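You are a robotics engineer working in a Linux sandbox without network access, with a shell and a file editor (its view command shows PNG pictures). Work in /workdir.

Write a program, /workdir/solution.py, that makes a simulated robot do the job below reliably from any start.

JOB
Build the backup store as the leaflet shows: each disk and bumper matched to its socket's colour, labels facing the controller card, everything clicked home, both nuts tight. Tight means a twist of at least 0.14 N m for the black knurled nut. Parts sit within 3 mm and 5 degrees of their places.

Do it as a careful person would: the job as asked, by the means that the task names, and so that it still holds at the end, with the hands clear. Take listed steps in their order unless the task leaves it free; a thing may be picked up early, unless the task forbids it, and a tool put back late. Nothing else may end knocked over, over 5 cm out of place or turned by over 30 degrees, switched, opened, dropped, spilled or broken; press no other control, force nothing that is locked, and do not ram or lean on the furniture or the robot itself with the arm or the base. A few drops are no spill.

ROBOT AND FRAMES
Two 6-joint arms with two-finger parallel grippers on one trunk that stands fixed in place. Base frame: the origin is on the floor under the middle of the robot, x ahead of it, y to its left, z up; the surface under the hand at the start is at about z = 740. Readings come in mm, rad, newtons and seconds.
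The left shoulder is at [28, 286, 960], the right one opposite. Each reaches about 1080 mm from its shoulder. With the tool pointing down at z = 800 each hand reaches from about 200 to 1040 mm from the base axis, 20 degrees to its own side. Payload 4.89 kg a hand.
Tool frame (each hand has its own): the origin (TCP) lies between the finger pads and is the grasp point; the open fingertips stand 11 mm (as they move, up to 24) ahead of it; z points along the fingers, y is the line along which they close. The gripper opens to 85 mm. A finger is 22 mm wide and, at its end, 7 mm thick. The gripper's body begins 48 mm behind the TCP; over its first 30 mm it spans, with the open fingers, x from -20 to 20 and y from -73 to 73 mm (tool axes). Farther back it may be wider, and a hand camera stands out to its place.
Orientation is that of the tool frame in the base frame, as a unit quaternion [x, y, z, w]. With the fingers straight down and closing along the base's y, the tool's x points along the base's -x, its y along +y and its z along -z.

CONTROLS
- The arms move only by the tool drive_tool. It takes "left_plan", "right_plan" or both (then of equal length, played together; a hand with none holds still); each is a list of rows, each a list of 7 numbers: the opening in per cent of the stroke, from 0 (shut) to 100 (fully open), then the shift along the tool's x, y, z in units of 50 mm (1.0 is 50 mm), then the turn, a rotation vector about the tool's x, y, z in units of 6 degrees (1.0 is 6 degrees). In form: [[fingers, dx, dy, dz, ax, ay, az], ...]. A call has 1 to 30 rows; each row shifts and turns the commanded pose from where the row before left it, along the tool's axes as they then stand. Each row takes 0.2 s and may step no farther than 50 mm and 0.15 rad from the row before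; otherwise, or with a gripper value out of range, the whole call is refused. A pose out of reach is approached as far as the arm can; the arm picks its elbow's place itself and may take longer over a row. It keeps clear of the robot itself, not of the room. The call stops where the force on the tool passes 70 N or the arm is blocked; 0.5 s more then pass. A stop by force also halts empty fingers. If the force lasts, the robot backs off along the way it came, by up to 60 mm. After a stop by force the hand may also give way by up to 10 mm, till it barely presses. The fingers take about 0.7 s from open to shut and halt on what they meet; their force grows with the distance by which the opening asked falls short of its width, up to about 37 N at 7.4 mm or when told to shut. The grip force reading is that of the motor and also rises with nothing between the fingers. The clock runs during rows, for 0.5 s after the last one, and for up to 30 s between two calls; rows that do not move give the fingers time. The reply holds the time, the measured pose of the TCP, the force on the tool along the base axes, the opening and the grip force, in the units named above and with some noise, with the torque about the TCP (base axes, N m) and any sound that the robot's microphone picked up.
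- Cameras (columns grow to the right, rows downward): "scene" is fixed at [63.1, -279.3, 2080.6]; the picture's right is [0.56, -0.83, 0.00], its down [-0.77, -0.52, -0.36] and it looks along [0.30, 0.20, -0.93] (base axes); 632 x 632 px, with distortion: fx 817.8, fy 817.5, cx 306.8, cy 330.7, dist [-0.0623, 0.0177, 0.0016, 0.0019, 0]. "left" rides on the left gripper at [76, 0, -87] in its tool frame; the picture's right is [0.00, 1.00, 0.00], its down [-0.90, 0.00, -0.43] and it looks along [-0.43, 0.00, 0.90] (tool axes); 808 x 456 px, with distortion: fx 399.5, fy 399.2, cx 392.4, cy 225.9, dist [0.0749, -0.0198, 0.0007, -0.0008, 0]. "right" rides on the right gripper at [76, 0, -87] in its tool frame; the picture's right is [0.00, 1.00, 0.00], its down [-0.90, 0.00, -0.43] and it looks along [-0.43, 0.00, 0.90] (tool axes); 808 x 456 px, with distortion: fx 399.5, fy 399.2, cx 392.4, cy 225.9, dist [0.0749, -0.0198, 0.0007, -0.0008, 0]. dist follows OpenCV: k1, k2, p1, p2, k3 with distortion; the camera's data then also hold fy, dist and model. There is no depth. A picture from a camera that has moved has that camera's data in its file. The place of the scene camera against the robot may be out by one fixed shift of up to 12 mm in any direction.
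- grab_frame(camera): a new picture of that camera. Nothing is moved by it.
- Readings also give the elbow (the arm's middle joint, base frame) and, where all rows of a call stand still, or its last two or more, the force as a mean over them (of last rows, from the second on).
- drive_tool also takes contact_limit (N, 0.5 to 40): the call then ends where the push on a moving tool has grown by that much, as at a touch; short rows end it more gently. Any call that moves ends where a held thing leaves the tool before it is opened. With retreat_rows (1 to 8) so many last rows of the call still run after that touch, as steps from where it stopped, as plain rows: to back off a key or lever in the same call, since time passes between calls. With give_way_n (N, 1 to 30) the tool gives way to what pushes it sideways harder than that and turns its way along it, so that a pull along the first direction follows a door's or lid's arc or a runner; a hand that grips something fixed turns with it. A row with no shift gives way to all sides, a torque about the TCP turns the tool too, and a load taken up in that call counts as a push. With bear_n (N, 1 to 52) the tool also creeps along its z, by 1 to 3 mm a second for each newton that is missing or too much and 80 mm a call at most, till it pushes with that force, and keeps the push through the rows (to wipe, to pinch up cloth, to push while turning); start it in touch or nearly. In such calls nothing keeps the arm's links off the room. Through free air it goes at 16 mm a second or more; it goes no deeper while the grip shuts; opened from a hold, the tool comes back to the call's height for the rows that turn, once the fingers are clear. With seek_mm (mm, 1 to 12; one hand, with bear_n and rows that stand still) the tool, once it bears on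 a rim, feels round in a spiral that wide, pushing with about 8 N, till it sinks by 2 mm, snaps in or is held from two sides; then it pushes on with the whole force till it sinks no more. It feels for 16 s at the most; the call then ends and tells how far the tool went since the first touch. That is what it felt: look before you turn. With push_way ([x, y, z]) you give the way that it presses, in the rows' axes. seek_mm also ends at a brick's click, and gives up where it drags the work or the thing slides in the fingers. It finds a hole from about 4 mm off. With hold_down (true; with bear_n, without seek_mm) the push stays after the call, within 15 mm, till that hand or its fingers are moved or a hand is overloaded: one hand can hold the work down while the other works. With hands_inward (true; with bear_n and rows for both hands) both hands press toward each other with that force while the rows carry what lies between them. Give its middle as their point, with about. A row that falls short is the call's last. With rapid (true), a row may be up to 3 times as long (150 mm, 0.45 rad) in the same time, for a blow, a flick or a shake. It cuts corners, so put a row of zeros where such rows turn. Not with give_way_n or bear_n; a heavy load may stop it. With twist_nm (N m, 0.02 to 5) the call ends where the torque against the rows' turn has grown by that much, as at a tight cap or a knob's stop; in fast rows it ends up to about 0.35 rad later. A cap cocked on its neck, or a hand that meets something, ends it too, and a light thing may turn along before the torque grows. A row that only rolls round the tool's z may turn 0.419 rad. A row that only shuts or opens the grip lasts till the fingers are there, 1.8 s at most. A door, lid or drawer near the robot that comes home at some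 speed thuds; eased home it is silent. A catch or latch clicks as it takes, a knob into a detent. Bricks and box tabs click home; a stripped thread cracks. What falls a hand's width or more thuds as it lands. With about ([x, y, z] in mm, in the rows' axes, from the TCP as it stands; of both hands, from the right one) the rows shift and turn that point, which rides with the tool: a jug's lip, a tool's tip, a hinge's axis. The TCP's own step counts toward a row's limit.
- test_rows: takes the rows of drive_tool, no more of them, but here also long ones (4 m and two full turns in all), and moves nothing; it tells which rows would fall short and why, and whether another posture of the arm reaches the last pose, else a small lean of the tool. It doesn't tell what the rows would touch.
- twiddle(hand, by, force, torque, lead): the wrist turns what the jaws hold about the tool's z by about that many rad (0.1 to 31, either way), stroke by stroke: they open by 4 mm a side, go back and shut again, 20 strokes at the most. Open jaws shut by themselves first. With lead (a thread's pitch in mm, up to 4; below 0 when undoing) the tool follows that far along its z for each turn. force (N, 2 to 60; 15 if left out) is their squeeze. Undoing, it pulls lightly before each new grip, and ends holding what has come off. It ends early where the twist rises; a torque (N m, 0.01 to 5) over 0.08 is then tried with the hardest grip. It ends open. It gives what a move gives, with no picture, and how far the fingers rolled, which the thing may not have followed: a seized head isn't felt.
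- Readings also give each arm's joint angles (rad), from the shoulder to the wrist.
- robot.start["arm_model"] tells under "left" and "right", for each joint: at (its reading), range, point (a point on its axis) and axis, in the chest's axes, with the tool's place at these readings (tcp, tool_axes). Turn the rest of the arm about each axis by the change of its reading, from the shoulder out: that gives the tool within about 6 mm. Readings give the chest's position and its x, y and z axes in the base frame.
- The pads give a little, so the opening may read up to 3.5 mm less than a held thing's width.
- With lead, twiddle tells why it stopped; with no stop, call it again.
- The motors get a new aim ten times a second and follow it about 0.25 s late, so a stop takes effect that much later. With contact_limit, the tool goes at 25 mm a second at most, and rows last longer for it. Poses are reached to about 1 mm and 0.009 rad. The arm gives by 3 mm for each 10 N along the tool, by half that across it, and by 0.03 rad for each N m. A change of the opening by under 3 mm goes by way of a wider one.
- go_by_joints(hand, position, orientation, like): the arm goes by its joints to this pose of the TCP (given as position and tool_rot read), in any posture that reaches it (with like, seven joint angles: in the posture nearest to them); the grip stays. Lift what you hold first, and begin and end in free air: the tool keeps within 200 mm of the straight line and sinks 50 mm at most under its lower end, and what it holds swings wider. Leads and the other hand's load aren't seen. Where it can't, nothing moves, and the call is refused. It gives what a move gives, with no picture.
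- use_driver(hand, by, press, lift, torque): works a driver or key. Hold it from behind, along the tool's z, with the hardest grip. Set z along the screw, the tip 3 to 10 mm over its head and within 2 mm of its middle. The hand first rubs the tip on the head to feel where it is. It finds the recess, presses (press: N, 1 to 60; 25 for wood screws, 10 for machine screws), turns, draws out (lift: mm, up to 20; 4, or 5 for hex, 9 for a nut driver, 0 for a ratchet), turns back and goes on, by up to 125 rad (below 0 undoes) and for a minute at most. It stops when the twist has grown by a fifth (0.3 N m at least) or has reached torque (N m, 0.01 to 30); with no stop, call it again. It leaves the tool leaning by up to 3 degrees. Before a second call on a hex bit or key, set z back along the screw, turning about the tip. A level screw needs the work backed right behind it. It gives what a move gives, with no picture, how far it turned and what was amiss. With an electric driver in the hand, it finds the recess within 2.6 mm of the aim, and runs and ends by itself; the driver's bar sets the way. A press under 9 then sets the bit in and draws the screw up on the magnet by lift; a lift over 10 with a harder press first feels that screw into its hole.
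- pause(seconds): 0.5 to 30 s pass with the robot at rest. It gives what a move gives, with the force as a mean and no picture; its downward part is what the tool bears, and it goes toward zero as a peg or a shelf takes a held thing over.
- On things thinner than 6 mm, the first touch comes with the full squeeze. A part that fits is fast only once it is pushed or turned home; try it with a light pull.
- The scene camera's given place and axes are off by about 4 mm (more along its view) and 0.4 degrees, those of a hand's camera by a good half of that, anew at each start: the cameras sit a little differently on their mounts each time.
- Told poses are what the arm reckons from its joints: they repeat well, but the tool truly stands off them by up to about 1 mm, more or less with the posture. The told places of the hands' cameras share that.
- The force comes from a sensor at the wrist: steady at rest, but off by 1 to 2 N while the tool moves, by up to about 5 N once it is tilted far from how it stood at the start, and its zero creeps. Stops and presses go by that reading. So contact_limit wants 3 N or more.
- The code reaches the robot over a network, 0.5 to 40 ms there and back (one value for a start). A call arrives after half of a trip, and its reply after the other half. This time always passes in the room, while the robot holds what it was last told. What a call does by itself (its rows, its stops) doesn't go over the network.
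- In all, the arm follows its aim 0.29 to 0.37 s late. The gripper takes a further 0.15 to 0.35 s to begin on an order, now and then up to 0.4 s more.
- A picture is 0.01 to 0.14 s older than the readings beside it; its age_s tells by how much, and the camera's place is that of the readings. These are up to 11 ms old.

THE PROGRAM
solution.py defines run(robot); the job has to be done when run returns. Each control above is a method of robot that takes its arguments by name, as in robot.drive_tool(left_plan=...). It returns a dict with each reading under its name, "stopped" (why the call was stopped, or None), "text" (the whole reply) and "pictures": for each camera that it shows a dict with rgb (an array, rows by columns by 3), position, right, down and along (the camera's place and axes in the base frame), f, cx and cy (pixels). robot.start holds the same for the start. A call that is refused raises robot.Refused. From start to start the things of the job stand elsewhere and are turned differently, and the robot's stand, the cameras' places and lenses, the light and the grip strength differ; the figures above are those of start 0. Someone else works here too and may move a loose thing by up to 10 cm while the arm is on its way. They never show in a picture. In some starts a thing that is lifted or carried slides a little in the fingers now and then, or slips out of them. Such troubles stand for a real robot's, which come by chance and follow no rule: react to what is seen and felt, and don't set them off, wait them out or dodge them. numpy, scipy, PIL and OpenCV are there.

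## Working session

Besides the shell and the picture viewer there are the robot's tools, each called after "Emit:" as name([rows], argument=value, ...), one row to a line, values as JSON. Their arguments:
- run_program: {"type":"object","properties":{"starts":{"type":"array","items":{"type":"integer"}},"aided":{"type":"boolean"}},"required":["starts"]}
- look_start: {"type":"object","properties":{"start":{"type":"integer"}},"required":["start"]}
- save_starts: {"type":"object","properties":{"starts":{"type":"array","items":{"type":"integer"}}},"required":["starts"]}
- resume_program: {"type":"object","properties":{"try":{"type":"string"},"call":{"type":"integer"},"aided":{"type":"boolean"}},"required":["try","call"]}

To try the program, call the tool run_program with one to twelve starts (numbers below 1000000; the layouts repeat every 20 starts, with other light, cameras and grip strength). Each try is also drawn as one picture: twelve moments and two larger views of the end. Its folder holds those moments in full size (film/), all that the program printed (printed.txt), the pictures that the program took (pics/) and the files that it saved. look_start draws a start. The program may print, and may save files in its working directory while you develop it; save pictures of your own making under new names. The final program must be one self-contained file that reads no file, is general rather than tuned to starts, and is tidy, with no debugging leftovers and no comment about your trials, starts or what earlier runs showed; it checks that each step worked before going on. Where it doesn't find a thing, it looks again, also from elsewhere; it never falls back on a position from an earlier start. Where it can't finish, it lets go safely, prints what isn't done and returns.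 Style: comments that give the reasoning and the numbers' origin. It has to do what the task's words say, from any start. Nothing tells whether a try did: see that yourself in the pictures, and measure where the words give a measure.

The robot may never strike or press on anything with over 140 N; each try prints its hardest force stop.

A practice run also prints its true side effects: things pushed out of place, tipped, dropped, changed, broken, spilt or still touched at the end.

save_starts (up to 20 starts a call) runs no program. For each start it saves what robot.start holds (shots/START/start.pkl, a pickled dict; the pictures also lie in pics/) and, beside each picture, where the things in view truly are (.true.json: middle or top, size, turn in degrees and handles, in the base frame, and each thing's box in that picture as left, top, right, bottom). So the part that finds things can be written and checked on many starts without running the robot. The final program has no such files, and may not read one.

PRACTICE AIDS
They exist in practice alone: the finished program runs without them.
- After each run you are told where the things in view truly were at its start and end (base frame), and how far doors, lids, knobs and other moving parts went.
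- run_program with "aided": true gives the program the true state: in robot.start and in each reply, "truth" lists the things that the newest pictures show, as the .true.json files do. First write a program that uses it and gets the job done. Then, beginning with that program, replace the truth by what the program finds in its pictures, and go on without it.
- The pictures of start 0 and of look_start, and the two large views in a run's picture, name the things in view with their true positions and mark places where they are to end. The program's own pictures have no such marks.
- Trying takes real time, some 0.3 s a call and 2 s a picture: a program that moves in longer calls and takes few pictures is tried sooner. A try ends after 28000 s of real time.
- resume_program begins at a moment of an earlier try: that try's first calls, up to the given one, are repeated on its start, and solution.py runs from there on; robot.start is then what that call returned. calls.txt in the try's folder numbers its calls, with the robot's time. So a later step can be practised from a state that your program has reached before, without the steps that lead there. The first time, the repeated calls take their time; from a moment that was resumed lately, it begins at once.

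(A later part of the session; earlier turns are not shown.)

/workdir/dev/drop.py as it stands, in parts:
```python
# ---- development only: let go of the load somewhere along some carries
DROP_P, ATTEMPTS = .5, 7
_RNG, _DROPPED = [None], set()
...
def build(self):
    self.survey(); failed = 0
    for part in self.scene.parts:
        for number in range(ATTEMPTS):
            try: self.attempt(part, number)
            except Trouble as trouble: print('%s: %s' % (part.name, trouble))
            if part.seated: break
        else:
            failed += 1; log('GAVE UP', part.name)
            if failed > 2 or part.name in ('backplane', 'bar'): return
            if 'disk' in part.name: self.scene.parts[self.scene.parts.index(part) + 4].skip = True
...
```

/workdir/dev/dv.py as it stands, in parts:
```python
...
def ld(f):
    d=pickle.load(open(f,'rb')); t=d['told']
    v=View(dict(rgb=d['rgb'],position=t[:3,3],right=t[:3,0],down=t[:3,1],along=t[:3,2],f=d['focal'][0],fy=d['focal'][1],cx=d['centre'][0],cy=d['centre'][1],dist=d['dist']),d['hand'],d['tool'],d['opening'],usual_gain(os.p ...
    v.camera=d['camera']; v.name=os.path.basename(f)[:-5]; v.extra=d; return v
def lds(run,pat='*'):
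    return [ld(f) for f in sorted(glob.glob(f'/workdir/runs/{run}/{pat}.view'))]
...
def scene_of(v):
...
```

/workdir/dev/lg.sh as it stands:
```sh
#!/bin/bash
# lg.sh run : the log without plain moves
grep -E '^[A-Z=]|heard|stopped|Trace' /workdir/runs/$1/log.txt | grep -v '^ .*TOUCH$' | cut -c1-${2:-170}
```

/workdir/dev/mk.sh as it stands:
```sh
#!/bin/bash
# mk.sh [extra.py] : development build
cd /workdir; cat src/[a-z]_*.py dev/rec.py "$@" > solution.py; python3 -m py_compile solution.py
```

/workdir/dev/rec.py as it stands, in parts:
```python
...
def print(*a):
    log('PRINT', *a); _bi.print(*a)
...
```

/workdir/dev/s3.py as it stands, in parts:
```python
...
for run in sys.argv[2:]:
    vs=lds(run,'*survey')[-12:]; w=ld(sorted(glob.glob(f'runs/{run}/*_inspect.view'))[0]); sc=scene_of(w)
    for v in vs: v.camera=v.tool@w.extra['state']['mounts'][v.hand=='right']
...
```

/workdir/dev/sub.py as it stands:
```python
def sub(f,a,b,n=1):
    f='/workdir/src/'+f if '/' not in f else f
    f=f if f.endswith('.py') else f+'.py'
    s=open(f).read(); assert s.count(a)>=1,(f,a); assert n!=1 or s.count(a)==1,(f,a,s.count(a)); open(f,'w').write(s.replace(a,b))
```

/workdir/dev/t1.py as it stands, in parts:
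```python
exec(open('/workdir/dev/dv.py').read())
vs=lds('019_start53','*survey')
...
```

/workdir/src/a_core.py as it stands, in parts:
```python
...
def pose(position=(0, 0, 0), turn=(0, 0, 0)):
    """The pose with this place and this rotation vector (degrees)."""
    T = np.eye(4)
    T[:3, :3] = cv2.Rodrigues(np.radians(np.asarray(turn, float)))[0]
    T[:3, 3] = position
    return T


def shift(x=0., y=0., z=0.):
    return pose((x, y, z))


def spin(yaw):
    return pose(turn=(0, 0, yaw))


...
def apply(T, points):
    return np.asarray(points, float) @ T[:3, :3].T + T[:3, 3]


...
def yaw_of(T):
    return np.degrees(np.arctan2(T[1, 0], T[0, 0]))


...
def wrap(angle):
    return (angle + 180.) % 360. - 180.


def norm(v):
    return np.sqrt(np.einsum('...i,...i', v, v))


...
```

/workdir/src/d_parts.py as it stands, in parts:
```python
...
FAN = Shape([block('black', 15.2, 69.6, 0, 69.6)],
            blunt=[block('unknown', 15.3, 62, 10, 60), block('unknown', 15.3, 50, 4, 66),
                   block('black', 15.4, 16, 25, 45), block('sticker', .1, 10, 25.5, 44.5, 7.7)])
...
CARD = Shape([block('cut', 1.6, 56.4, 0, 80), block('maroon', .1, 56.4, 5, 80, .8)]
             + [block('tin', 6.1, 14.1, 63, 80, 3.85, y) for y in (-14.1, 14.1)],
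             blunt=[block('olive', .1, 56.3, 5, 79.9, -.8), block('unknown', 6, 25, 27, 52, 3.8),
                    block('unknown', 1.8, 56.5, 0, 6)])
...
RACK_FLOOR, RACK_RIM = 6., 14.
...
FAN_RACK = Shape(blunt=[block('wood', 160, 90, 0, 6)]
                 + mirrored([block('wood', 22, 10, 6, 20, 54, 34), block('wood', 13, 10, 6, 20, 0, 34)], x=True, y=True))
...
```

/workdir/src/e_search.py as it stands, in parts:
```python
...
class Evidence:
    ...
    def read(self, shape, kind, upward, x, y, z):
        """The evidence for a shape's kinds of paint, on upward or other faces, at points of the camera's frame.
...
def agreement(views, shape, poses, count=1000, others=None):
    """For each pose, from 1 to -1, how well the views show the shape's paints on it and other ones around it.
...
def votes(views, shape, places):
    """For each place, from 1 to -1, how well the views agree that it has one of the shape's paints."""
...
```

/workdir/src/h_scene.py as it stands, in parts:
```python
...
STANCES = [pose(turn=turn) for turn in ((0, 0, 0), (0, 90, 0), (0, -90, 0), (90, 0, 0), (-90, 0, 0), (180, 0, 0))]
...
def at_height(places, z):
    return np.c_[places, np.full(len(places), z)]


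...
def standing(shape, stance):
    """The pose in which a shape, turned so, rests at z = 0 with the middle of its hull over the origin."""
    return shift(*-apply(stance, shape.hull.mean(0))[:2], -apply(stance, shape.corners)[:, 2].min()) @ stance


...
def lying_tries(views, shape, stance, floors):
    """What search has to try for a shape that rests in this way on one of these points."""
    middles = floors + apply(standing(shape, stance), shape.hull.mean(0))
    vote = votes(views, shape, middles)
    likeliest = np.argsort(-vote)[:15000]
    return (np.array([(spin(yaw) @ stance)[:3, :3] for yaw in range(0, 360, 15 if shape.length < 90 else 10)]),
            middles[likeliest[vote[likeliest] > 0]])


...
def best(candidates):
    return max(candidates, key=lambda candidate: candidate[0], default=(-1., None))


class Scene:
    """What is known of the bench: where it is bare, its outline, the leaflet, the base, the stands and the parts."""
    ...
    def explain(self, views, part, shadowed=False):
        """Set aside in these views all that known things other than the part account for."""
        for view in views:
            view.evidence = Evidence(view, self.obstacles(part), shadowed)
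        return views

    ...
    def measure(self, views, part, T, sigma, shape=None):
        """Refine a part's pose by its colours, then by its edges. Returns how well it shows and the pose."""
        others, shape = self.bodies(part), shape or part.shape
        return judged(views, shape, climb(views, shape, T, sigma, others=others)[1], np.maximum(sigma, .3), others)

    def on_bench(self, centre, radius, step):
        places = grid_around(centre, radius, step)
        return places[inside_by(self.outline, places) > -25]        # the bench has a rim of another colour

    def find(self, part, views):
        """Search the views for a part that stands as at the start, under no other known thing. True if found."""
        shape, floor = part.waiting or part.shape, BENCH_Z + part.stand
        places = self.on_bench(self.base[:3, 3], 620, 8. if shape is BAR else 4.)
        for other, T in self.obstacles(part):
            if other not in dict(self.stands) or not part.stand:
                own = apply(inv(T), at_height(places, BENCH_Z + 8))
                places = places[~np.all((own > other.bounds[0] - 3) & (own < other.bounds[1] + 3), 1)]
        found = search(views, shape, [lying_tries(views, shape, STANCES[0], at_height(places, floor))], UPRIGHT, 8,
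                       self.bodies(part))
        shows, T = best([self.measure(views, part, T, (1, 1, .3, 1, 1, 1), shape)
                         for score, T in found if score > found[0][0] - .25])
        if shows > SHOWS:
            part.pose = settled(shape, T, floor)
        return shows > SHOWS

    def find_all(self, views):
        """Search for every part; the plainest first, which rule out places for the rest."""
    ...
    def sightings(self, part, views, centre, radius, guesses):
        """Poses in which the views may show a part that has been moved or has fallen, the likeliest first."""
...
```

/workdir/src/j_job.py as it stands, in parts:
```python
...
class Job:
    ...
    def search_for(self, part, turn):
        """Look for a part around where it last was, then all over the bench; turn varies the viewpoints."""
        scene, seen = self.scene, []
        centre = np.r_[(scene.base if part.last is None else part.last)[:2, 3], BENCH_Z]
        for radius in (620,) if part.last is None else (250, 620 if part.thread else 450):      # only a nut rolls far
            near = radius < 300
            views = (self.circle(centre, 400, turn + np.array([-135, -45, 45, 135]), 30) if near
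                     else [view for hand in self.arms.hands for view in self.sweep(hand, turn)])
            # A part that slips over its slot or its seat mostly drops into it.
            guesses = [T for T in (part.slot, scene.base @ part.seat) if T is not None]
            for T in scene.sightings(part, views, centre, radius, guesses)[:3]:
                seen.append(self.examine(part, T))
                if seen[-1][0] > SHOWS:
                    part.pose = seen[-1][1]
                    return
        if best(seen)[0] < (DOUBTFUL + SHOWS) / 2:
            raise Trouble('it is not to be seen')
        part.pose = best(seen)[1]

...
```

View /workdir/v/a.png

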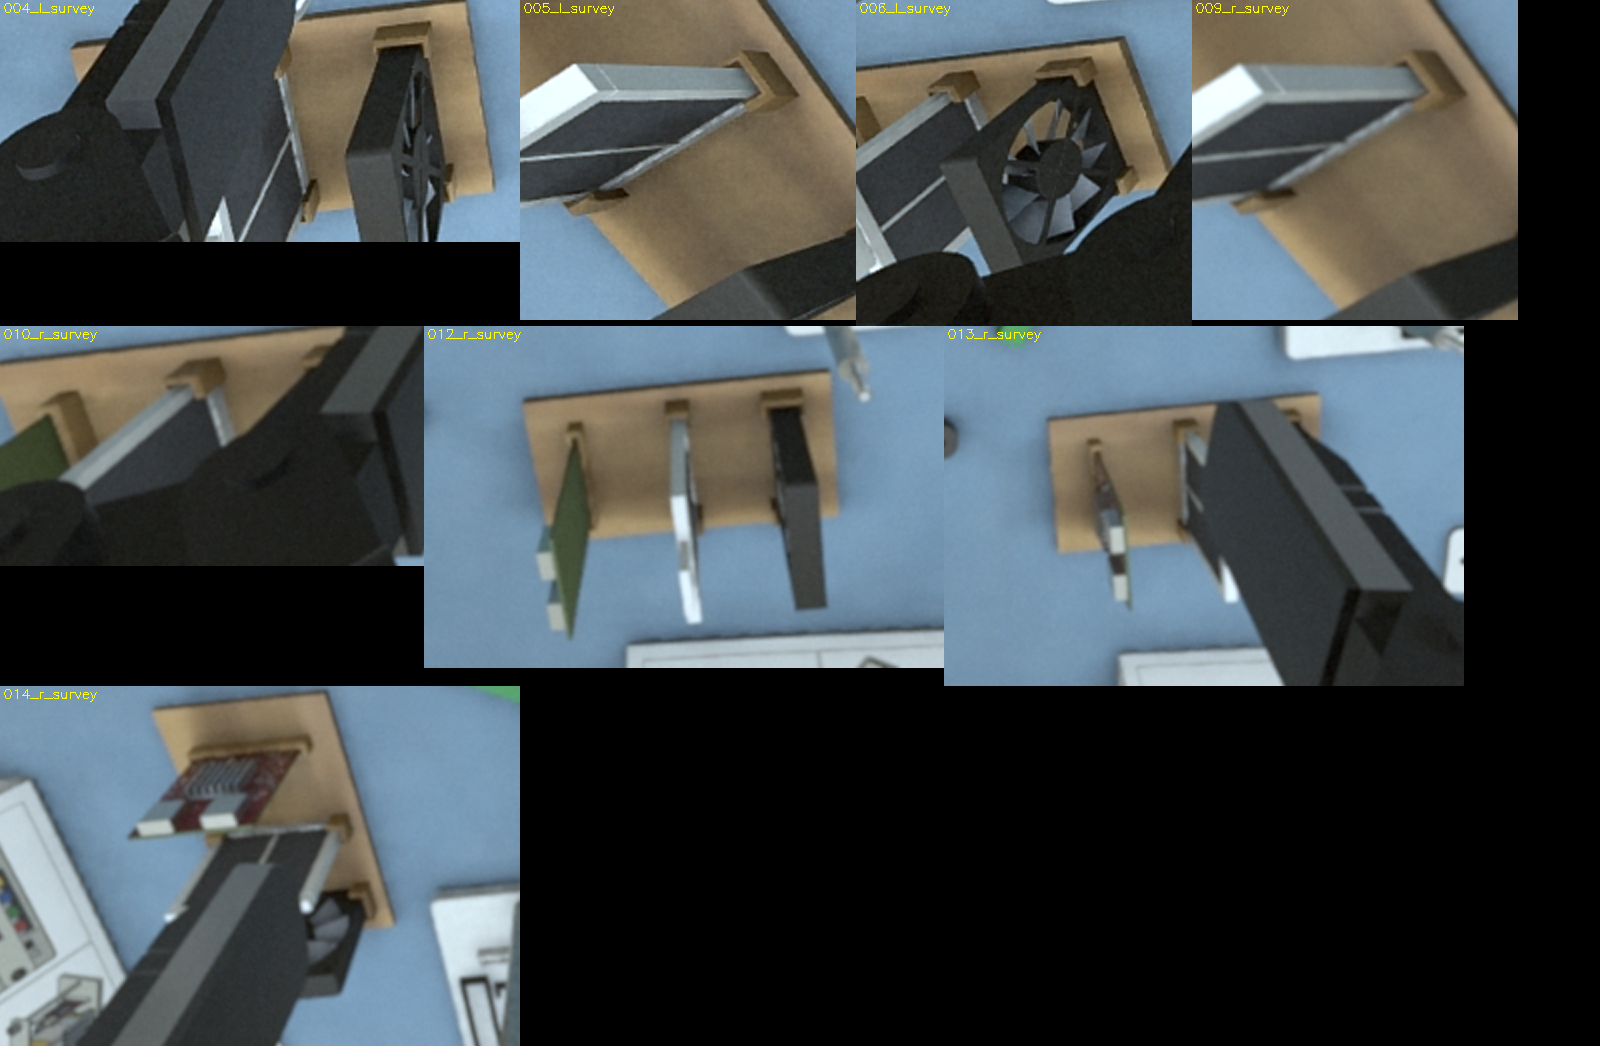

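```bash
cd /workdir; export OMP_NUM_THREADS=1; cat > /tmp/t4.py <<'EOF'
exec(open('/workdir/dev/dv.py').read())
run='025_start49'
vs=lds(run,'*survey')[-12:]; w=ld(sorted(glob.glob(f'runs/{run}/*_inspect.view'))[0]); sc=scene_of(w)
for v in vs: v.camera=v.tool@w.extra['state']['mounts'][v.hand=='right']
T=shift(581,-160,746)@spin(-83.5); F=shift(568.2,-52.8,746)@spin(-83.7)
def rep(vs,S,T):
    pl=sc.on_bench(sc.base[:3,3],620,4.); fl=at_height(pl,746); mid=fl+apply(standing(S,STANCES[0]),S.hull.mean(0)); vo=votes(vs,S,mid)
    near=norm(pl-T[:2,3])<6; print('votes near',vo[near].round(2),'positive',(vo>0).sum(),'>-.3',(vo>-.3).sum(),'of',len(vo))
    P=np.array([shift(*q)@spin(y) for q in fl[near] for y in (-90,-75)])
    print([agreement(vs,S,P,n).max().round(2) for n in (40,150,1000)])
rep(vs,CARD,T); rep(vs,FAN,F)
fs=sorted(glob.glob(f'runs/{run}/*card_searchfor.view'))
for k in range(0,len(fs),12):
    vs=[ld(f) for f in fs[k:k+12]]; sc=scene_of(vs[0]); sc.explain(vs,sc.parts[5]); rep(vs,CARD,T)
EOF
python3 /tmp/t4.py
```

```text
votes near [-0.6  -0.34 -0.3  -0.46 -0.41 -0.67  0.12] positive 2553 >-.3 10328 of 34715
[np.float64(0.56), np.float64(0.49), np.float64(0.47)]
votes near [0.86 0.86 0.86 0.86 0.86 0.86 0.86] positive 5513 >-.3 13135 of 34715
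[np.float64(0.39), np.float64(0.26), np.float64(0.35)]
votes near [-0.3  -0.02 -0.26 -0.62 -0.55 -0.6  -0.4   0.25] positive 1824 >-.3 11485 of 34582
[np.float64(0.63), np.float64(0.34), np.float64(0.42)]
votes near [-0.62 -0.38 -0.22 -0.64 -0.41 -0.6  -0.38 -0.37] positive 1686 >-.3 11136 of 34582
[np.float64(0.52), np.float64(0.46), np.float64(0.39)]
votes near [ 0.4   0.36  0.27  0.35  0.    0.    0.51 -0.1 ] positive 1788 >-.3 12076 of 34582
[np.float64(0.3), np.float64(0.29), np.float64(0.4)]
votes near [-0.11 -0.19 -0.2  -0.66 -0.62 -0.67 -0.36  0.23] positive 1854 >-.3 11495 of 34582
[np.float64(0.56), np.float64(0.37), np.float64(0.39)]
votes near [-0.5  -0.55 -0.4  -0.48 -0.49 -0.66 -0.4  -0.38] positive 1687 >-.3 10988 of 34582
[np.float64(0.44), np.float64(0.45), np.float64(0.41)]
votes near [ 0.32  0.18  0.67  0.29  0.    0.    0.35 -0.14] positive 1843 >-.3 12133 of 34582
[np.float64(0.29), np.float64(0.36), np.float64(0.38)]
```

```bash
cd /workdir; export OMP_NUM_THREADS=1; cat > /tmp/e.py <<'EOF'
exec(open('/workdir/dev/sub.py').read())
sub('h_scene','''    vote = votes(views, shape, middles)
    likeliest''','''    # A label or a heat sink may cover its middle, so points beside, over and under that vote too.
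    x, y, z = np.ptp(apply(stance, shape.hull), axis=0) / 3
    beside = [way for way in np.r_[np.eye(3), -np.eye(3)] * (min(x, y), min(x, y), z) if norm(way) > 15]
    vote = np.max([votes(views, shape, middles + way) for way in [0, *beside]], 0)
    likeliest''')
sub('h_scene','''    def find(self, part, views):''','''    def slots(self, part):
        """The poses in which a part may stand in a rack: where it was taken from, else in either slot beside the filter's."""
        if part.slot is not None:
            return [part.slot]
        return [T @ shift(x, 0, RACK_FLOOR) @ spin(turn) for stand, T in self.stands for x in (-54, 54) for turn in (0, 180)
                if stand is FAN_RACK and part.shape in (FAN, CARD)]

    def find(self, part, views):''')
sub('h_scene','''        shows, T = best([self.measure(views, part, T, (1, 1, .3, 1, 1, 1), shape)
                         for score, T in found if score > found[0][0] - .25])
''','''        guesses = self.slots(part) + [T for score, T in found if score > found[0][0] - .25]
        shows, T = best([self.measure(views, part, T, (1, 1, .3, 1, 1, 1), shape) for T in guesses])
''')
sub('j_job','''            guesses = [T for T in (part.slot, scene.base @ part.seat) if T is not None]
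            for T in scene.sightings(part, views, centre, radius, guesses)[:3]:''','''            for T in scene.sightings(part, views, centre, radius, scene.slots(part) + [scene.base @ part.seat])[:3]:''')
EOF
python3 /tmp/e.py; cat > dev/s5.py <<'EOF'
"""s5.py runs: replay the survey's whole search and compare with the poses that the run's inspections gave"""
exec(open('/workdir/dev/dv.py').read())
import time
if os.environ.get('NOSLOT'): Scene.slots=lambda s,p:[]
for run in sys.argv[1:]:
    vs=lds(run,'*survey')[-12:]; w=ld(sorted(glob.glob(f'runs/{run}/*_inspect.view'))[0]); sc=scene_of(w)
    for v in vs: v.camera=v.tool@w.extra['state']['mounts'][v.hand=='right']
    old=[p.pose for p in sc.parts]; sc.stands=[]
    for p in sc.parts: p.pose=p.slot=None
    S={}; f=sc.find; m=sc.measure; R=[]
    sc.measure=lambda *a:(R.append(m(*a)),R[-1])[1]
    def find(p,v):
        R.clear(); r=f(p,v); S[id(p)]=best(R)[0]; return r
    sc.find=find; t0=time.time(); sc.find_all(vs); o=[]
    for p in sc.parts:
        if p.pose is None: o.append(p.name+' MISSING %.2f'%S[id(p)]); continue
        c=[T for q,T in zip(sc.parts,old) if q.name==p.name and T is not None]
        if not c: o.append(p.name+' NEW %s'%p.pose[:3,3]); continue
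        T=min(c,key=lambda T:norm(T[:3,3]-p.pose[:3,3])); e=norm(T[:3,3]-p.pose[:3,3]); dy=abs(wrap(yaw_of(T)-yaw_of(p.pose)))
        if len(p.turns)>1: dy=min(dy,180-dy)
        if e>2.5 or dy>4 and p.name!='nut': o.append('%s e%.0f y%.0f'%(p.name,e,dy))
    print(run,'%.0fs'%(time.time()-t0),'lowest',' '.join('%s %.2f'%(p.name,S[id(p)]) for p in sorted(sc.parts,key=lambda p:S[id(p)])[:2]),'|',o,flush=True)
EOF
(NOSLOT=1 python3 dev/s5.py 025_start49 > /tmp/a.txt; python3 dev/s5.py 025_start49 025_start47 025_start48 025_start50 025_start51 >> /tmp/a.txt) & python3 dev/s5.py 025_start52 025_start53 025_start54 022_start43 022_start44 022_start45 > /tmp/b.txt; wait; cat /tmp/a.txt /tmp/b.txt; grep -h -o 'SURVEY cpu [0-9]*' runs/025_*/log.txt | tr '\n' ' '
```

```text
025_start49 68s lowest fan 1.06 filter 1.35 | ['card NEW [ 580.88 -160.76  746.  ]']
025_start49 69s lowest fan 1.32 filter 1.35 | ['fan e22 y178', 'card NEW [ 580.88 -160.76  746.  ]']
025_start47 65s lowest card 1.42 wall 1.44 | []
025_start48 58s lowest wall 1.30 wall 1.30 | []
025_start50 57s lowest blue disk 1.28 wall 1.30 | []
025_start51 84s lowest wall 1.21 backplane 1.40 | []
025_start52 64s lowest filter 1.32 card 1.42 | []
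025_start53 60s lowest nut 1.13 nut 1.18 | []
025_start54 63s lowest card 1.37 wall 1.48 | []
022_start43 64s lowest wall 1.37 card 1.39 | []
022_start44 58s lowest wall 1.42 wall 1.46 | []
022_start45 79s lowest card 1.35 wall 1.49 | []
SURVEY cpu 71 SURVEY cpu 65 SURVEY cpu 73 SURVEY cpu 66 SURVEY cpu 69 SURVEY cpu 66 SURVEY cpu 68 SURVEY cpu 67 
```

```bash
cd /workdir; dev/lg.sh 025_start52 200 | grep -A14 -m1 '== yellow bumper' | cut -c1-180;  awk '/== yellow bumper/{f=1} f{print} /PRINT/{if(f)exit}' runs/025_start52/log.txt | cut -c1-160 | tail -9; dev/lg.sh 025_start53 200 | grep -v -e '^HOLD' -e '^BASE' -e '^SEEK' -e CONFIRM | grep -B2 -A10 PRINT | cut -c1-170 | head -40
```

```text
== yellow bumper call 433 cpu 142
INSPECT yellow bumper ['1.82', '1.82'] moved (1.2,-0.8,1.6 / -0.2,-4.8,-0.1) true -
TAKE yellow bumper right seats w76 cost 0.8 lean 0 m7 [] opening 85.2
PRINT yellow bumper: the fingers met something on their way to it
== yellow bumper call 445 cpu 145
SIGHT cpu 8 ['0.29', '1.55', '1.76', '1.76', '1.55', '1.76', '1.60', '1.21', '1.47'] ['true -'] None
SIGHT cpu 5 ['1.80', '1.46', '1.17', '1.23', '1.16'] ['true -'] None
EXAMINE 1.80 (329.5,-246.9,740.0 / -0.1,0.6,-1.2) tilt 1 true -
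SEARCH cpu 15 yellow bumper (329.6,-246.9,740.0 / -0.0,0.0,-1.2) true -
INSPECT yellow bumper ['1.67', '1.67', '1.67'] moved (1.0,-0.5,0.0 / -0.0,0.0,0.2) true -
TAKE yellow bumper left seats w76 cost 0.8 lean 0 m7 ['1.25'] opening 76.0
HOLD yellow bumper same (-0.5,-0.0,0.4 / -0.1,-0.7,0.2) 1.46 slid 0.87 swung 0.00 true -
BASE 0.73 (-0.4,0.5,0.0 / 0.0,-0.0,-0.2)
HOLD yellow bumper same (-1.2,-0.0,1.3 / -0.0,-1.6,0.2) 1.44 slid 0.62 swung 0.00 true -
BASE 0.72 (0.0,-0.2,0.1 / -0.0,-0.0,0.1)
 706 r 321.1,-192.2,828.5 h2 e-0.5,-0.3,0.7/-0.0,0.1,-0.1 F1,-0,0 M0.02,0.07,0.00 w85.2 q0 
  look 091_r_yellow-bumper_inspect call 441
INSPECT yellow bumper ['1.82', '1.82'] moved (1.2,-0.8,1.6 / -0.2,-4.8,-0.1) true -
 710 r 327.8,-192.2,796.9 h2 e-0.1,0.3,0.0/0.0,0.3,-0.3 F1,-1,0 M0.09,0.14,0.01 w85.2 q0 
 712 r 327.8,-192.6,764.2 h2 e-0.2,-0.1,7.3/0.3,0.3,-0.3 F1,1,1 M-0.09,0.07,0.02 w85.2 q0 stopped in row 2 (right hand): TOUCH
TAKE yellow bumper right seats w76 cost 0.8 lean 0 m7 [] opening 85.2
 713 r 327.8,-192.6,764.3 h2 e-0.2,-0.1,0.1/0.1,0.3,-0.3 F1,1,2 M-0.07,0.15,0.03 w85.2 q0 
 716 r 327.9,-192.4,804.3 h2 e0.0,0.1,0.1/0.0,0.3,-0.2 F0,-1,-0 M0.09,0.01,-0.03 w85.2 q0 
PRINT yellow bumper: the fingers met something on their way to it
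TAKE backplane right seats w37 cost 0.5 lean 0 m7 ['1.27'] opening 36.7
PUSH backplane False gap 4.1 click
PRINT backplane: it slipped out of the fingers
== backplane call 77 cpu 77
SIGHT cpu 14 ['1.52', '1.52'] ['true -'] None
SIGHT cpu 7 ['1.28', '1.25', '0.66', '0.50'] ['true -'] None
EXAMINE 1.27 (417.2,-38.2,754.1 / 0.5,-0.3,89.2) tilt 1 true -
SEARCH cpu 24 backplane (417.2,-38.3,754.1 / 0.0,-0.0,89.2) true -
INSPECT backplane ['1.29', '1.28', '1.30'] moved (0.0,0.3,-1.2 / 0.0,-0.0,-0.1) true -
TAKE backplane right seats w37 cost 0.5 lean 0 m7 ['1.14'] opening 37.2
PUSH backplane True gap -0.3 
== wall call 127 cpu 105
INSPECT wall ['1.49', '1.47'] moved (-0.9,-0.3,-0.0 / -0.0,-0.0,-0.0) true -
--
TAKE green disk left seats w70 cost 0.0 lean 0 m7 [] opening 70.0
 732 l 526.5,10.7,937.4 h83 e-64.3,-13.5,-0.4/-0.2,0.5,-139.7 F-0,-0,0 M0.03,-0.05,0.02 w58.0 q0 heard: thud | stopped in row 14 (left hand): the held thing left the tool
PRINT green disk: it slipped out of the fingers
== green disk call 427 cpu 159
SIGHT cpu 19 ['-0.49', '-0.09', '1.54', '1.54', '1.54', '1.54'] ['true -'] None
SIGHT cpu 7 ['1.48', '1.47', '1.47', '1.48', '1.47', '1.47'] ['true -'] None
EXAMINE 1.48 (530.7,55.2,740.6 / -0.1,-0.1,-94.5) tilt 0 true -
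SEARCH cpu 28 green disk (530.7,55.3,740.0 / -0.0,-0.0,-94.5) true -
INSPECT green disk ['1.35', '1.36', '1.36'] moved (-0.3,-0.0,-0.5 / 0.2,0.1,-0.1) true -
TAKE green disk left seats w70 cost 0.0 lean 0 m7 ['1.17'] opening 70.0
PUSH green disk True gap 0.2 click
== red disk call 490 cpu 194
INSPECT red disk ['1.24', '1.25'] moved (-0.5,-0.1,-1.0 / -0.1,0.0,0.3) true -
--
 1693 r 418.7,75.6,903.9 h61 e-0.4,-1.0,-0.2/0.1,-0.2,-166.8 F-1,-0,-0 M0.07,-0.21,0.02 w31.3 q0 fingers rolled: 4.171 | strokes: 4 | stopped: the twist at the wrist rose
TIGHTEN True gap 0.3
PRINT The store is built.
END cpu 256 mem 317
```

```bash
cd /workdir; diff -rq src src_old9; grep -n "def slots" -A7 src/h_scene.py; cat src/[a-z]_*.py | awk '{n=length($0); if(n>120)a++; if(n>125)b++; if(n>130)c++} END{print NR,a,b,c}'; cat src/a_core.py | sed -n 1,40p; python3 -m pyflakes --version 2>&1 | head -1
```

```text
Files src/e_search.py and src_old9/e_search.py differ
Files src/h_scene.py and src_old9/h_scene.py differ
Files src/j_job.py and src_old9/j_job.py differ
275:    def slots(self, part):
276-        """The poses in which a part may stand in a rack: where it was taken from, else in either slot beside the filter's."""
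277-        if part.slot is not None:
278-            return [part.slot]
279-        return [T @ shift(x, 0, RACK_FLOOR) @ spin(turn) for stand, T in self.stands for x in (-54, 54) for turn in (0, 180)
280-                if stand is FAN_RACK and part.shape in (FAN, CARD)]
281-
282-    def find(self, part, views):
2247 32 8 1
import contextlib
import dataclasses
import functools
import itertools
import re

import cv2
import numpy as np
from scipy import ndimage
from scipy.spatial import KDTree
from scipy.spatial.transform import Rotation


# ------------------------------------------------------------------ poses
# A pose is a 4 x 4 matrix, in mm. Angles are in degrees unless a name says otherwise.

def pose(position=(0, 0, 0), turn=(0, 0, 0)):
    """The pose with this place and this rotation vector (degrees)."""
    T = np.eye(4)
    T[:3, :3] = cv2.Rodrigues(np.radians(np.asarray(turn, float)))[0]
    T[:3, 3] = position
    return T


def shift(x=0., y=0., z=0.):
    return pose((x, y, z))


def spin(yaw):
    return pose(turn=(0, 0, yaw))


def inv(T):
    out = np.eye(4)
    out[:3, :3] = T[:3, :3].T
    out[:3, 3] = -T[:3, :3].T @ T[:3, 3]
    return out


def apply(T, points):
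python3.13: No module named pyflakes
```

```bash
cd /workdir; sed -i 's/DROP_P, ATTEMPTS = .5, 7/DROP_P, ATTEMPTS = .4, 7/; s/except Trouble as trouble/except FAULTS as trouble/' dev/drop.py; dev/mk.sh dev/drop.py
```

```text
(no output)
```

Emit:
run_program(starts=[62,67,69,76], aided=true)

```text
start 62: the program ran to its end; ended at 2148 s after 1144 calls; force stops 0; side effects: none; picture: runs/026_start62/film.png
truly, at the start (base frame, mm): drive store base middle [470.0, -50.0, 814.0], turned -89.0 degrees; case fan middle [513.0, -241.0, 781.0], turned -90.0 degrees; white dust filter middle [513.0, -295.0, 790.0], turned -90.0 degrees; top bar middle [642.0, -79.0, 753.0], turned 92.0 degrees; drive backplane middle [345.0, -24.0, 754.0], turned -87.0 degrees; grooved wall middle [357.0, 240.0, 771.0], turned -92.0 degrees; grooved wall middle [387.0, 200.0, 771.0], turned -91.0 degrees; red controller card middle [513.0, -353.0, 786.0], turned -90.0 degrees; red banded hard disk middle [496.0, 230.0, 796.0], turned -88.0 degrees; green banded hard disk middle [500.0, 146.0, 796.0], turned -88.0 degrees; blue banded hard disk middle [495.0, 272.0, 796.0], turned -88.0 degrees; yellow banded hard disk middle [498.0, 188.0, 796.0], turned -88.0 degrees; red bumper middle [361.0, -398.0, 747.0], turned 55.0 degrees; green bumper middle [603.0, -445.0, 747.0], turned 131.0 degrees; blue bumper middle [371.0, -319.0, 747.0], turned -32.0 degrees; yellow bumper middle [409.0, -222.0, 747.0], turned 125.0 degrees
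truly, at the end (base frame, mm): drive store base middle [469.0, -50.0, 814.0], turned -89.0 degrees; case fan middle [469.0, 28.0, 787.0], turned -89.0 degrees; white dust filter middle [468.0, 48.0, 796.0], turned -90.0 degrees; top bar middle [469.0, -50.0, 884.0], turned 91.0 degrees; drive backplane middle [469.0, -50.0, 758.0], turned -89.0 degrees; grooved wall middle [507.0, -49.0, 783.0], turned -89.0 degrees; grooved wall middle [432.0, -51.0, 783.0], turned -89.0 degrees; red controller card middle [471.0, -133.0, 792.0], turned -89.0 degrees; red banded hard disk middle [469.0, -8.0, 813.0], turned -89.0 degrees; green banded hard disk middle [469.0, -36.0, 813.0], turned -88.0 degrees; blue banded hard disk middle [470.0, -64.0, 813.0], turned -89.0 degrees; yellow banded hard disk middle [470.0, -92.0, 813.0], turned -89.0 degrees; red bumper middle [361.0, -398.0, 747.0], turned 55.0 degrees; green bumper middle [599.0, 85.0, 748.0], turned -97.0 degrees; blue bumper middle [571.0, 180.0, 751.0], turned 2.0 degrees; yellow bumper middle [470.0, -92.0, 864.0], turned 91.0 degrees
fan: it slipped out of the fingers
green disk: it slipped out of the fingers
green bumper: it slipped out of the fingers
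green bumper: it has swung in the fingers
green bumper: it has swung in the fingers
green bumper: the left arm cannot get there
green bumper: it is no longer where it was
red bumper: the left arm cannot get there
red bumper: the left arm cannot get there
red bumper: the left arm cannot get there
red bumper: the left arm cannot get there
red bumper: the left arm cannot get there
red bumper: the left arm cannot get there
red bumper: the left arm cannot get there
bar: the left arm cannot get there
bar: the left arm cannot get there
bar: the left arm cannot get there
bar: the left arm cannot get there
nut: it slipped out of the fingers
nut: the left arm cannot get there
nut: the left arm cannot get there
nut: the left arm cannot get there
nut: the left arm cannot get there
nut: the left arm cannot get there
nut: the left arm cannot get there
Not done: green bumper, red bumper, nut, nut

start 67: the program ran to its end; ended at 1988 s after 928 calls; force stops 0; side effects: none; picture: runs/026_start67/film.png
truly, at the start (base frame, mm): drive store base middle [504.0, -52.0, 814.0], turned -89.0 degrees; case fan middle [537.0, -260.0, 781.0], turned -90.0 degrees; white dust filter middle [537.0, -314.0, 790.0], turned -90.0 degrees; top bar middle [630.0, 14.0, 753.0], turned -89.0 degrees; drive backplane middle [346.0, -28.0, 754.0], turned -90.0 degrees; grooved wall middle [356.0, 175.0, 771.0], turned -87.0 degrees; grooved wall middle [417.0, 188.0, 771.0], turned -92.0 degrees; red controller card middle [537.0, -372.0, 786.0], turned -90.0 degrees; red banded hard disk middle [536.0, 220.0, 796.0], turned -87.0 degrees; green banded hard disk middle [540.0, 136.0, 796.0], turned -87.0 degrees; blue banded hard disk middle [534.0, 262.0, 796.0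], turned -87.0 degrees; yellow banded hard disk middle [538.0, 178.0, 796.0], turned -87.0 degrees; red bumper middle [642.0, -182.0, 747.0], turned 43.0 degrees; green bumper middle [401.0, -112.0, 747.0], turned 5.0 degrees; blue bumper middle [448.0, -292.0, 747.0], turned -24.0 degrees; yellow bumper middle [382.0, -391.0, 747.0], turned 34.0 degrees
truly, at the end (base frame, mm): drive store base middle [502.0, -51.0, 814.0], turned -90.0 degrees; case fan middle [502.0, 27.0, 787.0], turned -90.0 degrees; white dust filter middle [502.0, 47.0, 796.0], turned -90.0 degrees; top bar middle [502.0, -51.0, 884.0], turned -90.0 degrees; drive backplane middle [502.0, -51.0, 758.0], turned -90.0 degrees; grooved wall middle [539.0, -51.0, 783.0], turned -90.0 degrees; grooved wall middle [465.0, -51.0, 783.0], turned -90.0 degrees; red controller card middle [502.0, -135.0, 792.0], turned -90.0 degrees; red banded hard disk middle [502.0, -9.0, 813.0], turned -89.0 degrees; green banded hard disk middle [502.0, -37.0, 813.0], turned -90.0 degrees; blue banded hard disk middle [502.0, -65.0, 813.0], turned -90.0 degrees; yellow banded hard disk middle [502.0, -93.0, 813.0], turned -90.0 degrees; red bumper middle [502.0, -9.0, 864.0], turned 90.0 degrees; green bumper middle [502.0, -37.0, 864.0], turned 90.0 degrees; blue bumper middle [502.0, -65.0, 864.0], turned 90.0 degrees; yellow bumper middle [502.0, -93.0, 864.0], turned 90.0 degrees
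backplane: it slipped out of the fingers
yellow disk: it slipped out of the fingers
nut: it slipped out of the fingers
nut: the fingers did not close on it
The store is built.

start 69: the program ran to its end; ended at 2695 s after 1307 calls; force stops 0; side effects: none; picture: runs/026_start69/film.png
truly, at the start (base frame, mm): drive store base middle [430.0, 61.0, 814.0], turned -84.0 degrees; case fan middle [568.0, -53.0, 781.0], turned -83.0 degrees; white dust filter middle [574.0, -106.0, 790.0], turned -83.0 degrees; top bar middle [625.0, 182.0, 753.0], turned -88.0 degrees; drive backplane middle [324.0, 112.0, 754.0], turned -90.0 degrees; grooved wall middle [299.0, 280.0, 771.0], turned -66.0 degrees; grooved wall middle [386.0, 318.0, 771.0], turned -74.0 degrees; red controller card middle [581.0, -164.0, 786.0], turned -83.0 degrees; red banded hard disk middle [501.0, 323.0, 796.0], turned -96.0 degrees; green banded hard disk middle [492.0, 240.0, 796.0], turned -96.0 degrees; blue banded hard disk middle [505.0, 365.0, 796.0], turned -96.0 degrees; yellow banded hard disk middle [496.0, 281.0, 796.0], turned -96.0 degrees; red bumper middle [277.0, 99.0, 747.0], turned -177.0 degrees; green bumper middle [452.0, -203.0, 747.0], turned 68.0 degrees; blue bumper middle [295.0, -55.0, 747.0], turned 44.0 degrees; yellow bumper middle [328.0, -203.0, 747.0], turned -91.0 degrees
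truly, at the end (base frame, mm): drive store base middle [429.0, 61.0, 814.0], turned -84.0 degrees; case fan middle [450.0, -325.0, 747.0], turned -96.0 degrees; white dust filter middle [419.0, 158.0, 796.0], turned -84.0 degrees; top bar middle [429.0, 61.0, 884.0], turned -84.0 degrees; drive backplane middle [429.0, 61.0, 758.0], turned -84.0 degrees; grooved wall middle [466.0, 65.0, 783.0], turned -84.0 degrees; grooved wall middle [391.0, 57.0, 783.0], turned -84.0 degrees; red controller card middle [438.0, -22.0, 792.0], turned -84.0 degrees; red banded hard disk middle [424.0, 102.0, 813.0], turned -84.0 degrees; green banded hard disk middle [427.0, 75.0, 813.0], turned -84.0 degrees; blue banded hard disk middle [430.0, 47.0, 813.0], turned -84.0 degrees; yellow banded hard disk middle [433.0, 19.0, 813.0], turned -84.0 degrees; red bumper middle [424.0, 102.0, 864.0], turned 96.0 degrees; green bumper middle [427.0, 75.0, 864.0], turned 96.0 degrees; blue bumper middle [430.0, 47.0, 864.0], turned 96.0 degrees; yellow bumper middle [433.0, 19.0, 864.0], turned -84.0 degrees
backplane: it slipped out of the fingers
fan: it does not go home
fan: it is not between the fingers
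fan: it is no longer where it was
fan: it is not to be seen
fan: it is not to be seen
fan: it is not to be seen
card: it slipped out of the fingers
red disk: it slipped out of the fingers
nut: it is no longer where it was
Not done: fan

start 76: the program ran to its end; ended at 4311 s after 2085 calls; force stops 0; side effects: none; picture: runs/026_start76/film.png
truly, at the start (base frame, mm): drive store base middle [499.0, 28.0, 814.0], turned -92.0 degrees; case fan middle [502.0, -149.0, 781.0], turned -89.0 degrees; white dust filter middle [503.0, -203.0, 790.0], turned -89.0 degrees; top bar middle [639.0, -20.0, 753.0], turned -86.0 degrees; drive backplane middle [346.0, 34.0, 754.0], turned -89.0 degrees; grooved wall middle [361.0, 305.0, 771.0], turned -111.0 degrees; grooved wall middle [423.0, 268.0, 771.0], turned -87.0 degrees; red controller card middle [505.0, -261.0, 786.0], turned -89.0 degrees; red banded hard disk middle [508.0, 294.0, 796.0], turned -83.0 degrees; green banded hard disk middle [519.0, 210.0, 796.0], turned -83.0 degrees; blue banded hard disk middle [503.0, 335.0, 796.0], turned -83.0 degrees; yellow banded hard disk middle [514.0, 252.0, 796.0], turned -83.0 degrees; red bumper middle [622.0, -214.0, 747.0], turned 114.0 degrees; green bumper middle [383.0, -160.0, 747.0], turned 42.0 degrees; blue bumper middle [363.0, -246.0, 747.0], turned -83.0 degrees; yellow bumper middle [481.0, -374.0, 747.0], turned -50.0 degrees
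truly, at the end (base frame, mm): drive store base middle [497.0, 29.0, 814.0], turned -93.0 degrees; case fan middle [500.0, 106.0, 787.0], turned -93.0 degrees; white dust filter middle [502.0, 126.0, 796.0], turned -93.0 degrees; top bar middle [497.0, 28.0, 884.0], turned -92.0 degrees; drive backplane middle [497.0, 29.0, 758.0], turned -92.0 degrees; grooved wall middle [459.0, 30.0, 783.0], turned -93.0 degrees; grooved wall middle [534.0, 27.0, 783.0], turned -93.0 degrees; red controller card middle [642.0, -328.0, 744.0], turned -91.0 degrees; red banded hard disk middle [498.0, 70.0, 813.0], turned -92.0 degrees; green banded hard disk middle [497.0, 43.0, 813.0], turned -93.0 degrees; blue banded hard disk middle [496.0, 15.0, 813.0], turned -92.0 degrees; yellow banded hard disk middle [495.0, -13.0, 813.0], turned -92.0 degrees; red bumper middle [498.0, 70.0, 864.0], turned -92.0 degrees; green bumper middle [523.0, -392.0, 747.0], turned 0.0 degrees; blue bumper middle [496.0, 15.0, 864.0], turned -93.0 degrees; yellow bumper middle [495.0, -13.0, 864.0], turned -93.0 degrees
backplane: it slipped out of the fingers
wall: it slipped out of the fingers
wall: it slipped out of the fingers
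card: it slipped out of the fingers
card: the fingers met something on their way to it
blue disk: it slipped out of the fingers
green disk: it slipped out of the fingers
red disk: it slipped out of the fingers
yellow bumper: it slipped out of the fingers
yellow bumper: it does not go home
yellow bumper: it has swung in the fingers
green bumper: it slipped out of the fingers
green bumper: it has swung in the fingers
green bumper: it has swung in the fingers
green bumper: it does not go home
green bumper: it does not go home
green bumper: it does not go home
red bumper: it is no longer where it was
nut: it slipped out of the fingers
Not done: card, green bumper
```

```bash
cd /workdir; n=$(grep -n -m1 'cannot get there' runs/026_start62/log.txt | cut -d: -f1); sed -n "$((n-14)),$((n+12))p" runs/026_start62/log.txt | cut -c1-330
```

```text
 1696 l 584.3,98.6,1092.2 h-23 e-36.0,32.1,235.3/2.3,-10.9,16.8 F0,-0,-0 M0.03,0.02,-0.03 w83.2 q0 
 1698 l 584.6,99.4,1099.5 h-23 e-34.4,32.4,243.0/2.2,-10.3,16.8 F0,-1,-0 M0.09,0.03,-0.01 w83.2 q0 
 1700 l 584.5,99.4,1099.5 h-23 e-0.1,-0.0,-0.0/0.0,0.0,0.0 F1,-1,-0 M0.12,0.12,-0.03 w83.2 q0 
  look 185_l_green-bumper_inspect call 911
 1702 l 587.6,96.6,1065.9 h-34 e-37.9,15.0,233.0/-3.7,-8.2,-62.3 F0,-1,0 M0.18,0.03,0.02 w83.2 q0 
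 1706 l 601.1,89.8,966.4 h-96 e1.8,-1.3,136.6/0.3,0.4,-0.1 F-0,-1,-0 M0.13,-0.01,0.00 w83.2 q0 
 1707 l 601.0,89.9,966.6 h-96 e-0.1,0.1,0.2/0.0,0.0,0.0 F-0,-1,-0 M0.15,-0.06,0.00 w83.2 q0 
  look 186_l_green-bumper_inspect call 915
INSPECT green bumper ['1.60', '1.54', '1.56'] moved (-0.0,-0.1,0.2 / -0.8,0.0,0.0) true [-0.2  0.5  0.3] dyaw -9 tilt 90
 1710 l 602.4,90.1,965.7 h-96 e-12.3,-148.2,99.0/0.3,44.5,-1.2 F-0,-1,-0 M0.20,-0.04,-0.02 w83.2 q0 
 1713 l 605.2,127.1,1045.4 h-97 e0.3,2.1,254.6/0.2,-0.3,0.4 F-0,2,0 M-0.08,-0.08,-0.01 w83.2 q0 
TAKE green bumper left RELAY w76 cost 3.5 lean 45 m7 [] opening 83.2
 1714 l 605.1,126.9,1045.6 h-98 e-0.1,-0.2,0.2/0.2,-0.0,0.1 F-0,1,1 M0.01,-0.04,-0.05 w83.2 q0 
 1717 l 609.2,155.4,1073.5 h-97 e0.4,0.1,-0.0/0.0,0.0,0.0 F-0,1,1 M0.02,-0.06,-0.06 w83.2 q0 
PRINT green bumper: the left arm cannot get there
== green bumper call 919 cpu 317
 1719 l 608.0,152.1,1064.7 h-93 e76.6,128.0,166.6/32.4,-34.1,81.6 F1,1,1 M0.03,0.03,-0.11 w83.2 q0 
 1720 l 607.4,147.8,1101.8 h-87 e60.1,148.9,202.0/28.3,-32.2,76.5 F0,1,-0 M-0.13,-0.03,-0.08 w83.2 q0 
 1722 l 607.4,147.8,1101.7 h-87 e-0.0,0.0,-0.1/0.0,0.0,0.0 F0,1,-0 M-0.08,-0.03,-0.08 w83.2 q0 
  look 187_l_green-bumper_inspect call 923
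 1722 l 607.4,147.8,1101.7 h-87 e-3.0,119.7,253.9/57.7,-4.0,159.9 F0,1,1 M-0.02,0.02,-0.12 w83.2 q0 
 1724 l 608.7,147.6,1102.9 h-86 e-3.6,80.9,211.2/56.5,-4.1,159.7 F0,0,0 M0.08,0.01,-0.12 w83.2 q0 
 1724 l 608.6,147.6,1103.0 h-86 e-0.1,0.0,0.1/0.0,0.0,0.0 F0,0,0 M0.03,0.04,-0.11 w83.2 q0 
  look 188_l_green-bumper_inspect call 927
INSPECT green bumper ['0.00', '0.00', '0.00'] moved  true [-0.2  0.5  0.3] dyaw -9 tilt 90
PRINT green bumper: it is no longer where it was
GAVE UP green bumper
```

```bash
cd /workdir; awk '/== fan/{f=1} f{print} /== filter/{exit}' runs/026_start69/log.txt | grep -E '^[A-Z=]|heard|stopped' | cut -c1-185 | head -48
```

```text
== fan call 195 cpu 122
INSPECT fan ['1.15', '1.15'] moved (-0.0,0.3,-0.0 / -0.1,-0.1,0.3) true [0.1 0.2 0.2] dyaw 0 tilt 0
RACK False [9, 890]
TAKE fan left seats w70 cost 0.0 lean 0 m7 [] opening 69.9
HOLD fan same (1.0,-0.3,-0.4 / 0.1,0.1,0.2) 0.59 slid 0.68 swung 0.00 true [-0.3  0.1 -0.3] dyaw 0 tilt 1
BASE 0.66 (-0.5,0.2,-0.2 / -0.0,-0.0,-0.0)
HOLD fan MOVED (1.0,-0.3,24.8 / -0.1,0.0,0.1) 0.55 slid 0.73 swung 0.00 true [-0.1  0.6 25.3] dyaw -1 tilt 0
BASE 0.62 (0.1,-0.1,-0.5 / -0.0,0.0,-0.1)
PUSH fan False gap -5.5 
HOLD fan same (1.1,-0.3,24.5 / 0.0,-0.2,0.2) 0.62 slid 0.59 swung 0.67 true [-0.5  0.1 25. ] dyaw 0 tilt 0
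BASE 0.65 (0.2,0.1,0.2 / 0.0,-0.0,0.1)
HOLD fan same (1.1,-0.4,24.6 / 0.1,-0.3,0.1) 0.67 slid 0.64 swung 0.00 true [-0.2 -0.3 24.5] dyaw -0 tilt 1
BASE 0.69 (-0.3,0.1,0.5 / -0.0,0.0,0.1)
PUSH fan False gap -6.4 
HOLD fan same (1.1,-0.3,24.8 / -0.0,0.4,0.4) 0.69 slid 0.59 swung 0.69 true [ 0.2  0.4 24.8] dyaw -0 tilt 0
BASE 0.65 (0.4,0.0,-0.1 / 0.0,-0.0,0.1)
HOLD fan same (1.1,-0.3,24.5 / 0.1,-0.3,0.1) 0.66 slid 0.60 swung 0.00 true [ 0.  -0.2 24.2] dyaw -1 tilt 0
BASE 0.68 (0.0,0.2,-0.2 / -0.0,0.0,0.1)
PUSH fan False gap -6.2 
HOLD fan MOVED (-1.5,-0.3,18.6 / -0.1,-6.2,0.1) 0.36 slid 0.31 swung 0.99 true [-0.7  5.5 19.2] dyaw -0 tilt 0
HOLD fan same (-1.4,-0.3,18.5 / -0.0,-6.2,0.1) 1.05 slid 0.81 swung 0.00 true [ 0.4  2.9 19.1] dyaw -0 tilt 6
PRINT fan: it does not go home
== fan call 279 cpu 134
INSPECT fan ['0.60', '0.53', '0.73'] moved (-0.2,-1.8,7.2 / -7.9,1.0,-0.7) true [  5.1 -20.9 -12.6] dyaw 0 tilt 56
TAKE fan left seats w70 cost 0.0 lean 8 m7 ['0.35'] opening 84.9
PRINT fan: it is not between the fingers
== fan call 293 cpu 137
SIGHT cpu 16 ['0.40', '-0.29', '0.18', '1.17', '0.20', '0.08'] ['true [-2.1 -0.5 -1.1] dyaw -1 tilt 56'] {'name': 'case fan', 'centre': [570.0, -74.0, 775.0], 'size': [15.0, 70.0, 70.0]
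SIGHT cpu 5 ['0.02', '0.04', '0.84', '0.88', '0.01'] ['true [0.6 0.9 2.6] dyaw -1 tilt 56'] {'name': 'case fan', 'centre': [570.0, -74.0, 775.0], 'size': [15.0, 70.0, 70.0], 'yaw': -84.
EXAMINE 0.96 (604.0,-70.8,770.2 / -38.3,-79.7,50.6) tilt 85 true [0.5 0.3 1.6] dyaw 4 tilt 56
SEARCH cpu 23 fan (604.0,-70.8,770.2 / -38.3,-79.7,50.6) true [0.5 0.3 1.6] dyaw 4 tilt 56
INSPECT fan ['1.00', '1.01', '0.98'] moved (0.3,-1.0,-0.1 / -0.4,-0.4,1.7) true [0.4 0.6 0.9] dyaw 3 tilt 56
TAKE fan right RELAY w70 cost 2.1 lean 15 m7 ['0.77'] opening 71.1
HOLD fan MOVED (-7.2,-0.7,2.0 / -0.8,26.6,1.2) 0.96 slid 0.98 swung 1.14 true [1.1 0.7 4.5] dyaw -11 tilt 114
HOLD fan same (-7.0,-0.9,1.7 / -1.2,26.6,1.7) 1.09 slid 1.00 swung 0.00 true [-0.3  0.7  4.1] dyaw -23 tilt 87
 646 r 446.0,-323.1,763.3 h2 e0.5,0.5,3.0/0.1,-0.2,-0.0 F2,-1,-1 M0.11,0.20,-0.04 w70.8 q34 stopped in row 2 (right hand): TOUCH
== fan call 353 cpu 171
INSPECT fan ['0.56', '0.55', '0.55'] moved  true [ 0.  -0.  -0.7] dyaw 1 tilt 90
PRINT fan: it is no longer where it was
== fan call 359 cpu 173
SIGHT cpu 12 ['-0.21', '0.00', '1.05', '1.06', '-0.08', '0.97', '0.78', '1.03', '0.94', '0.64', '0.82'] ['true [ 38.4 198.2 -32.4] dyaw 85 tilt 90', 'true [ 39.8 173.1 -24.6] dyaw 90 ti
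SIGHT cpu 4 ['0.53', '0.62', '0.64', '0.60', '0.67', '0.45'] ['true [ 43.5 199.4 -30.4] dyaw 76 tilt 90'] {'name': 'case fan', 'centre': [448.0, -324.0, 747.0], 'size': [15.0, 70.0, 70.
EXAMINE 0.54 (418.2,-525.8,744.7 / -7.1,-22.7,13.8) tilt 24 true [ 43.5 199.3 -29.6] dyaw 74 tilt 90
SIGHT cpu 4 ['0.45', '0.76', '0.71', '0.65', '0.63', '0.60'] [] {'name': 'case fan', 'centre': [448.0, -324.0, 747.0], 'size': [15.0, 70.0, 70.0], 'yaw': -90.0, 'tilt': 90, 'foot_top_z'
EXAMINE 0.39 (410.6,-497.8,738.3 / 4.2,-0.5,-179.7) tilt 3 true [ 39.  173.7 -26.1] dyaw 90 tilt 90
SIGHT cpu 17 ['-0.33', '-0.23', '1.17', '1.17', '0.97', '0.63', '0.92', '0.97', '0.03', '0.86', '0.69'] [] {'name': 'case fan', 'centre': [448.0, -324.0, 747.0], 'size': [15.0, 70.0, 70
SEARCH cpu 42 fan None {'name': 'case fan', 'centre': [448.0, -324.0, 747.0], 'size': [15.0, 70.0, 70.0], 'yaw': -90.0, 'tilt': 90, 'foot_top_z': [740.0, 755.0]}
PRINT fan: it is not to be seen
```

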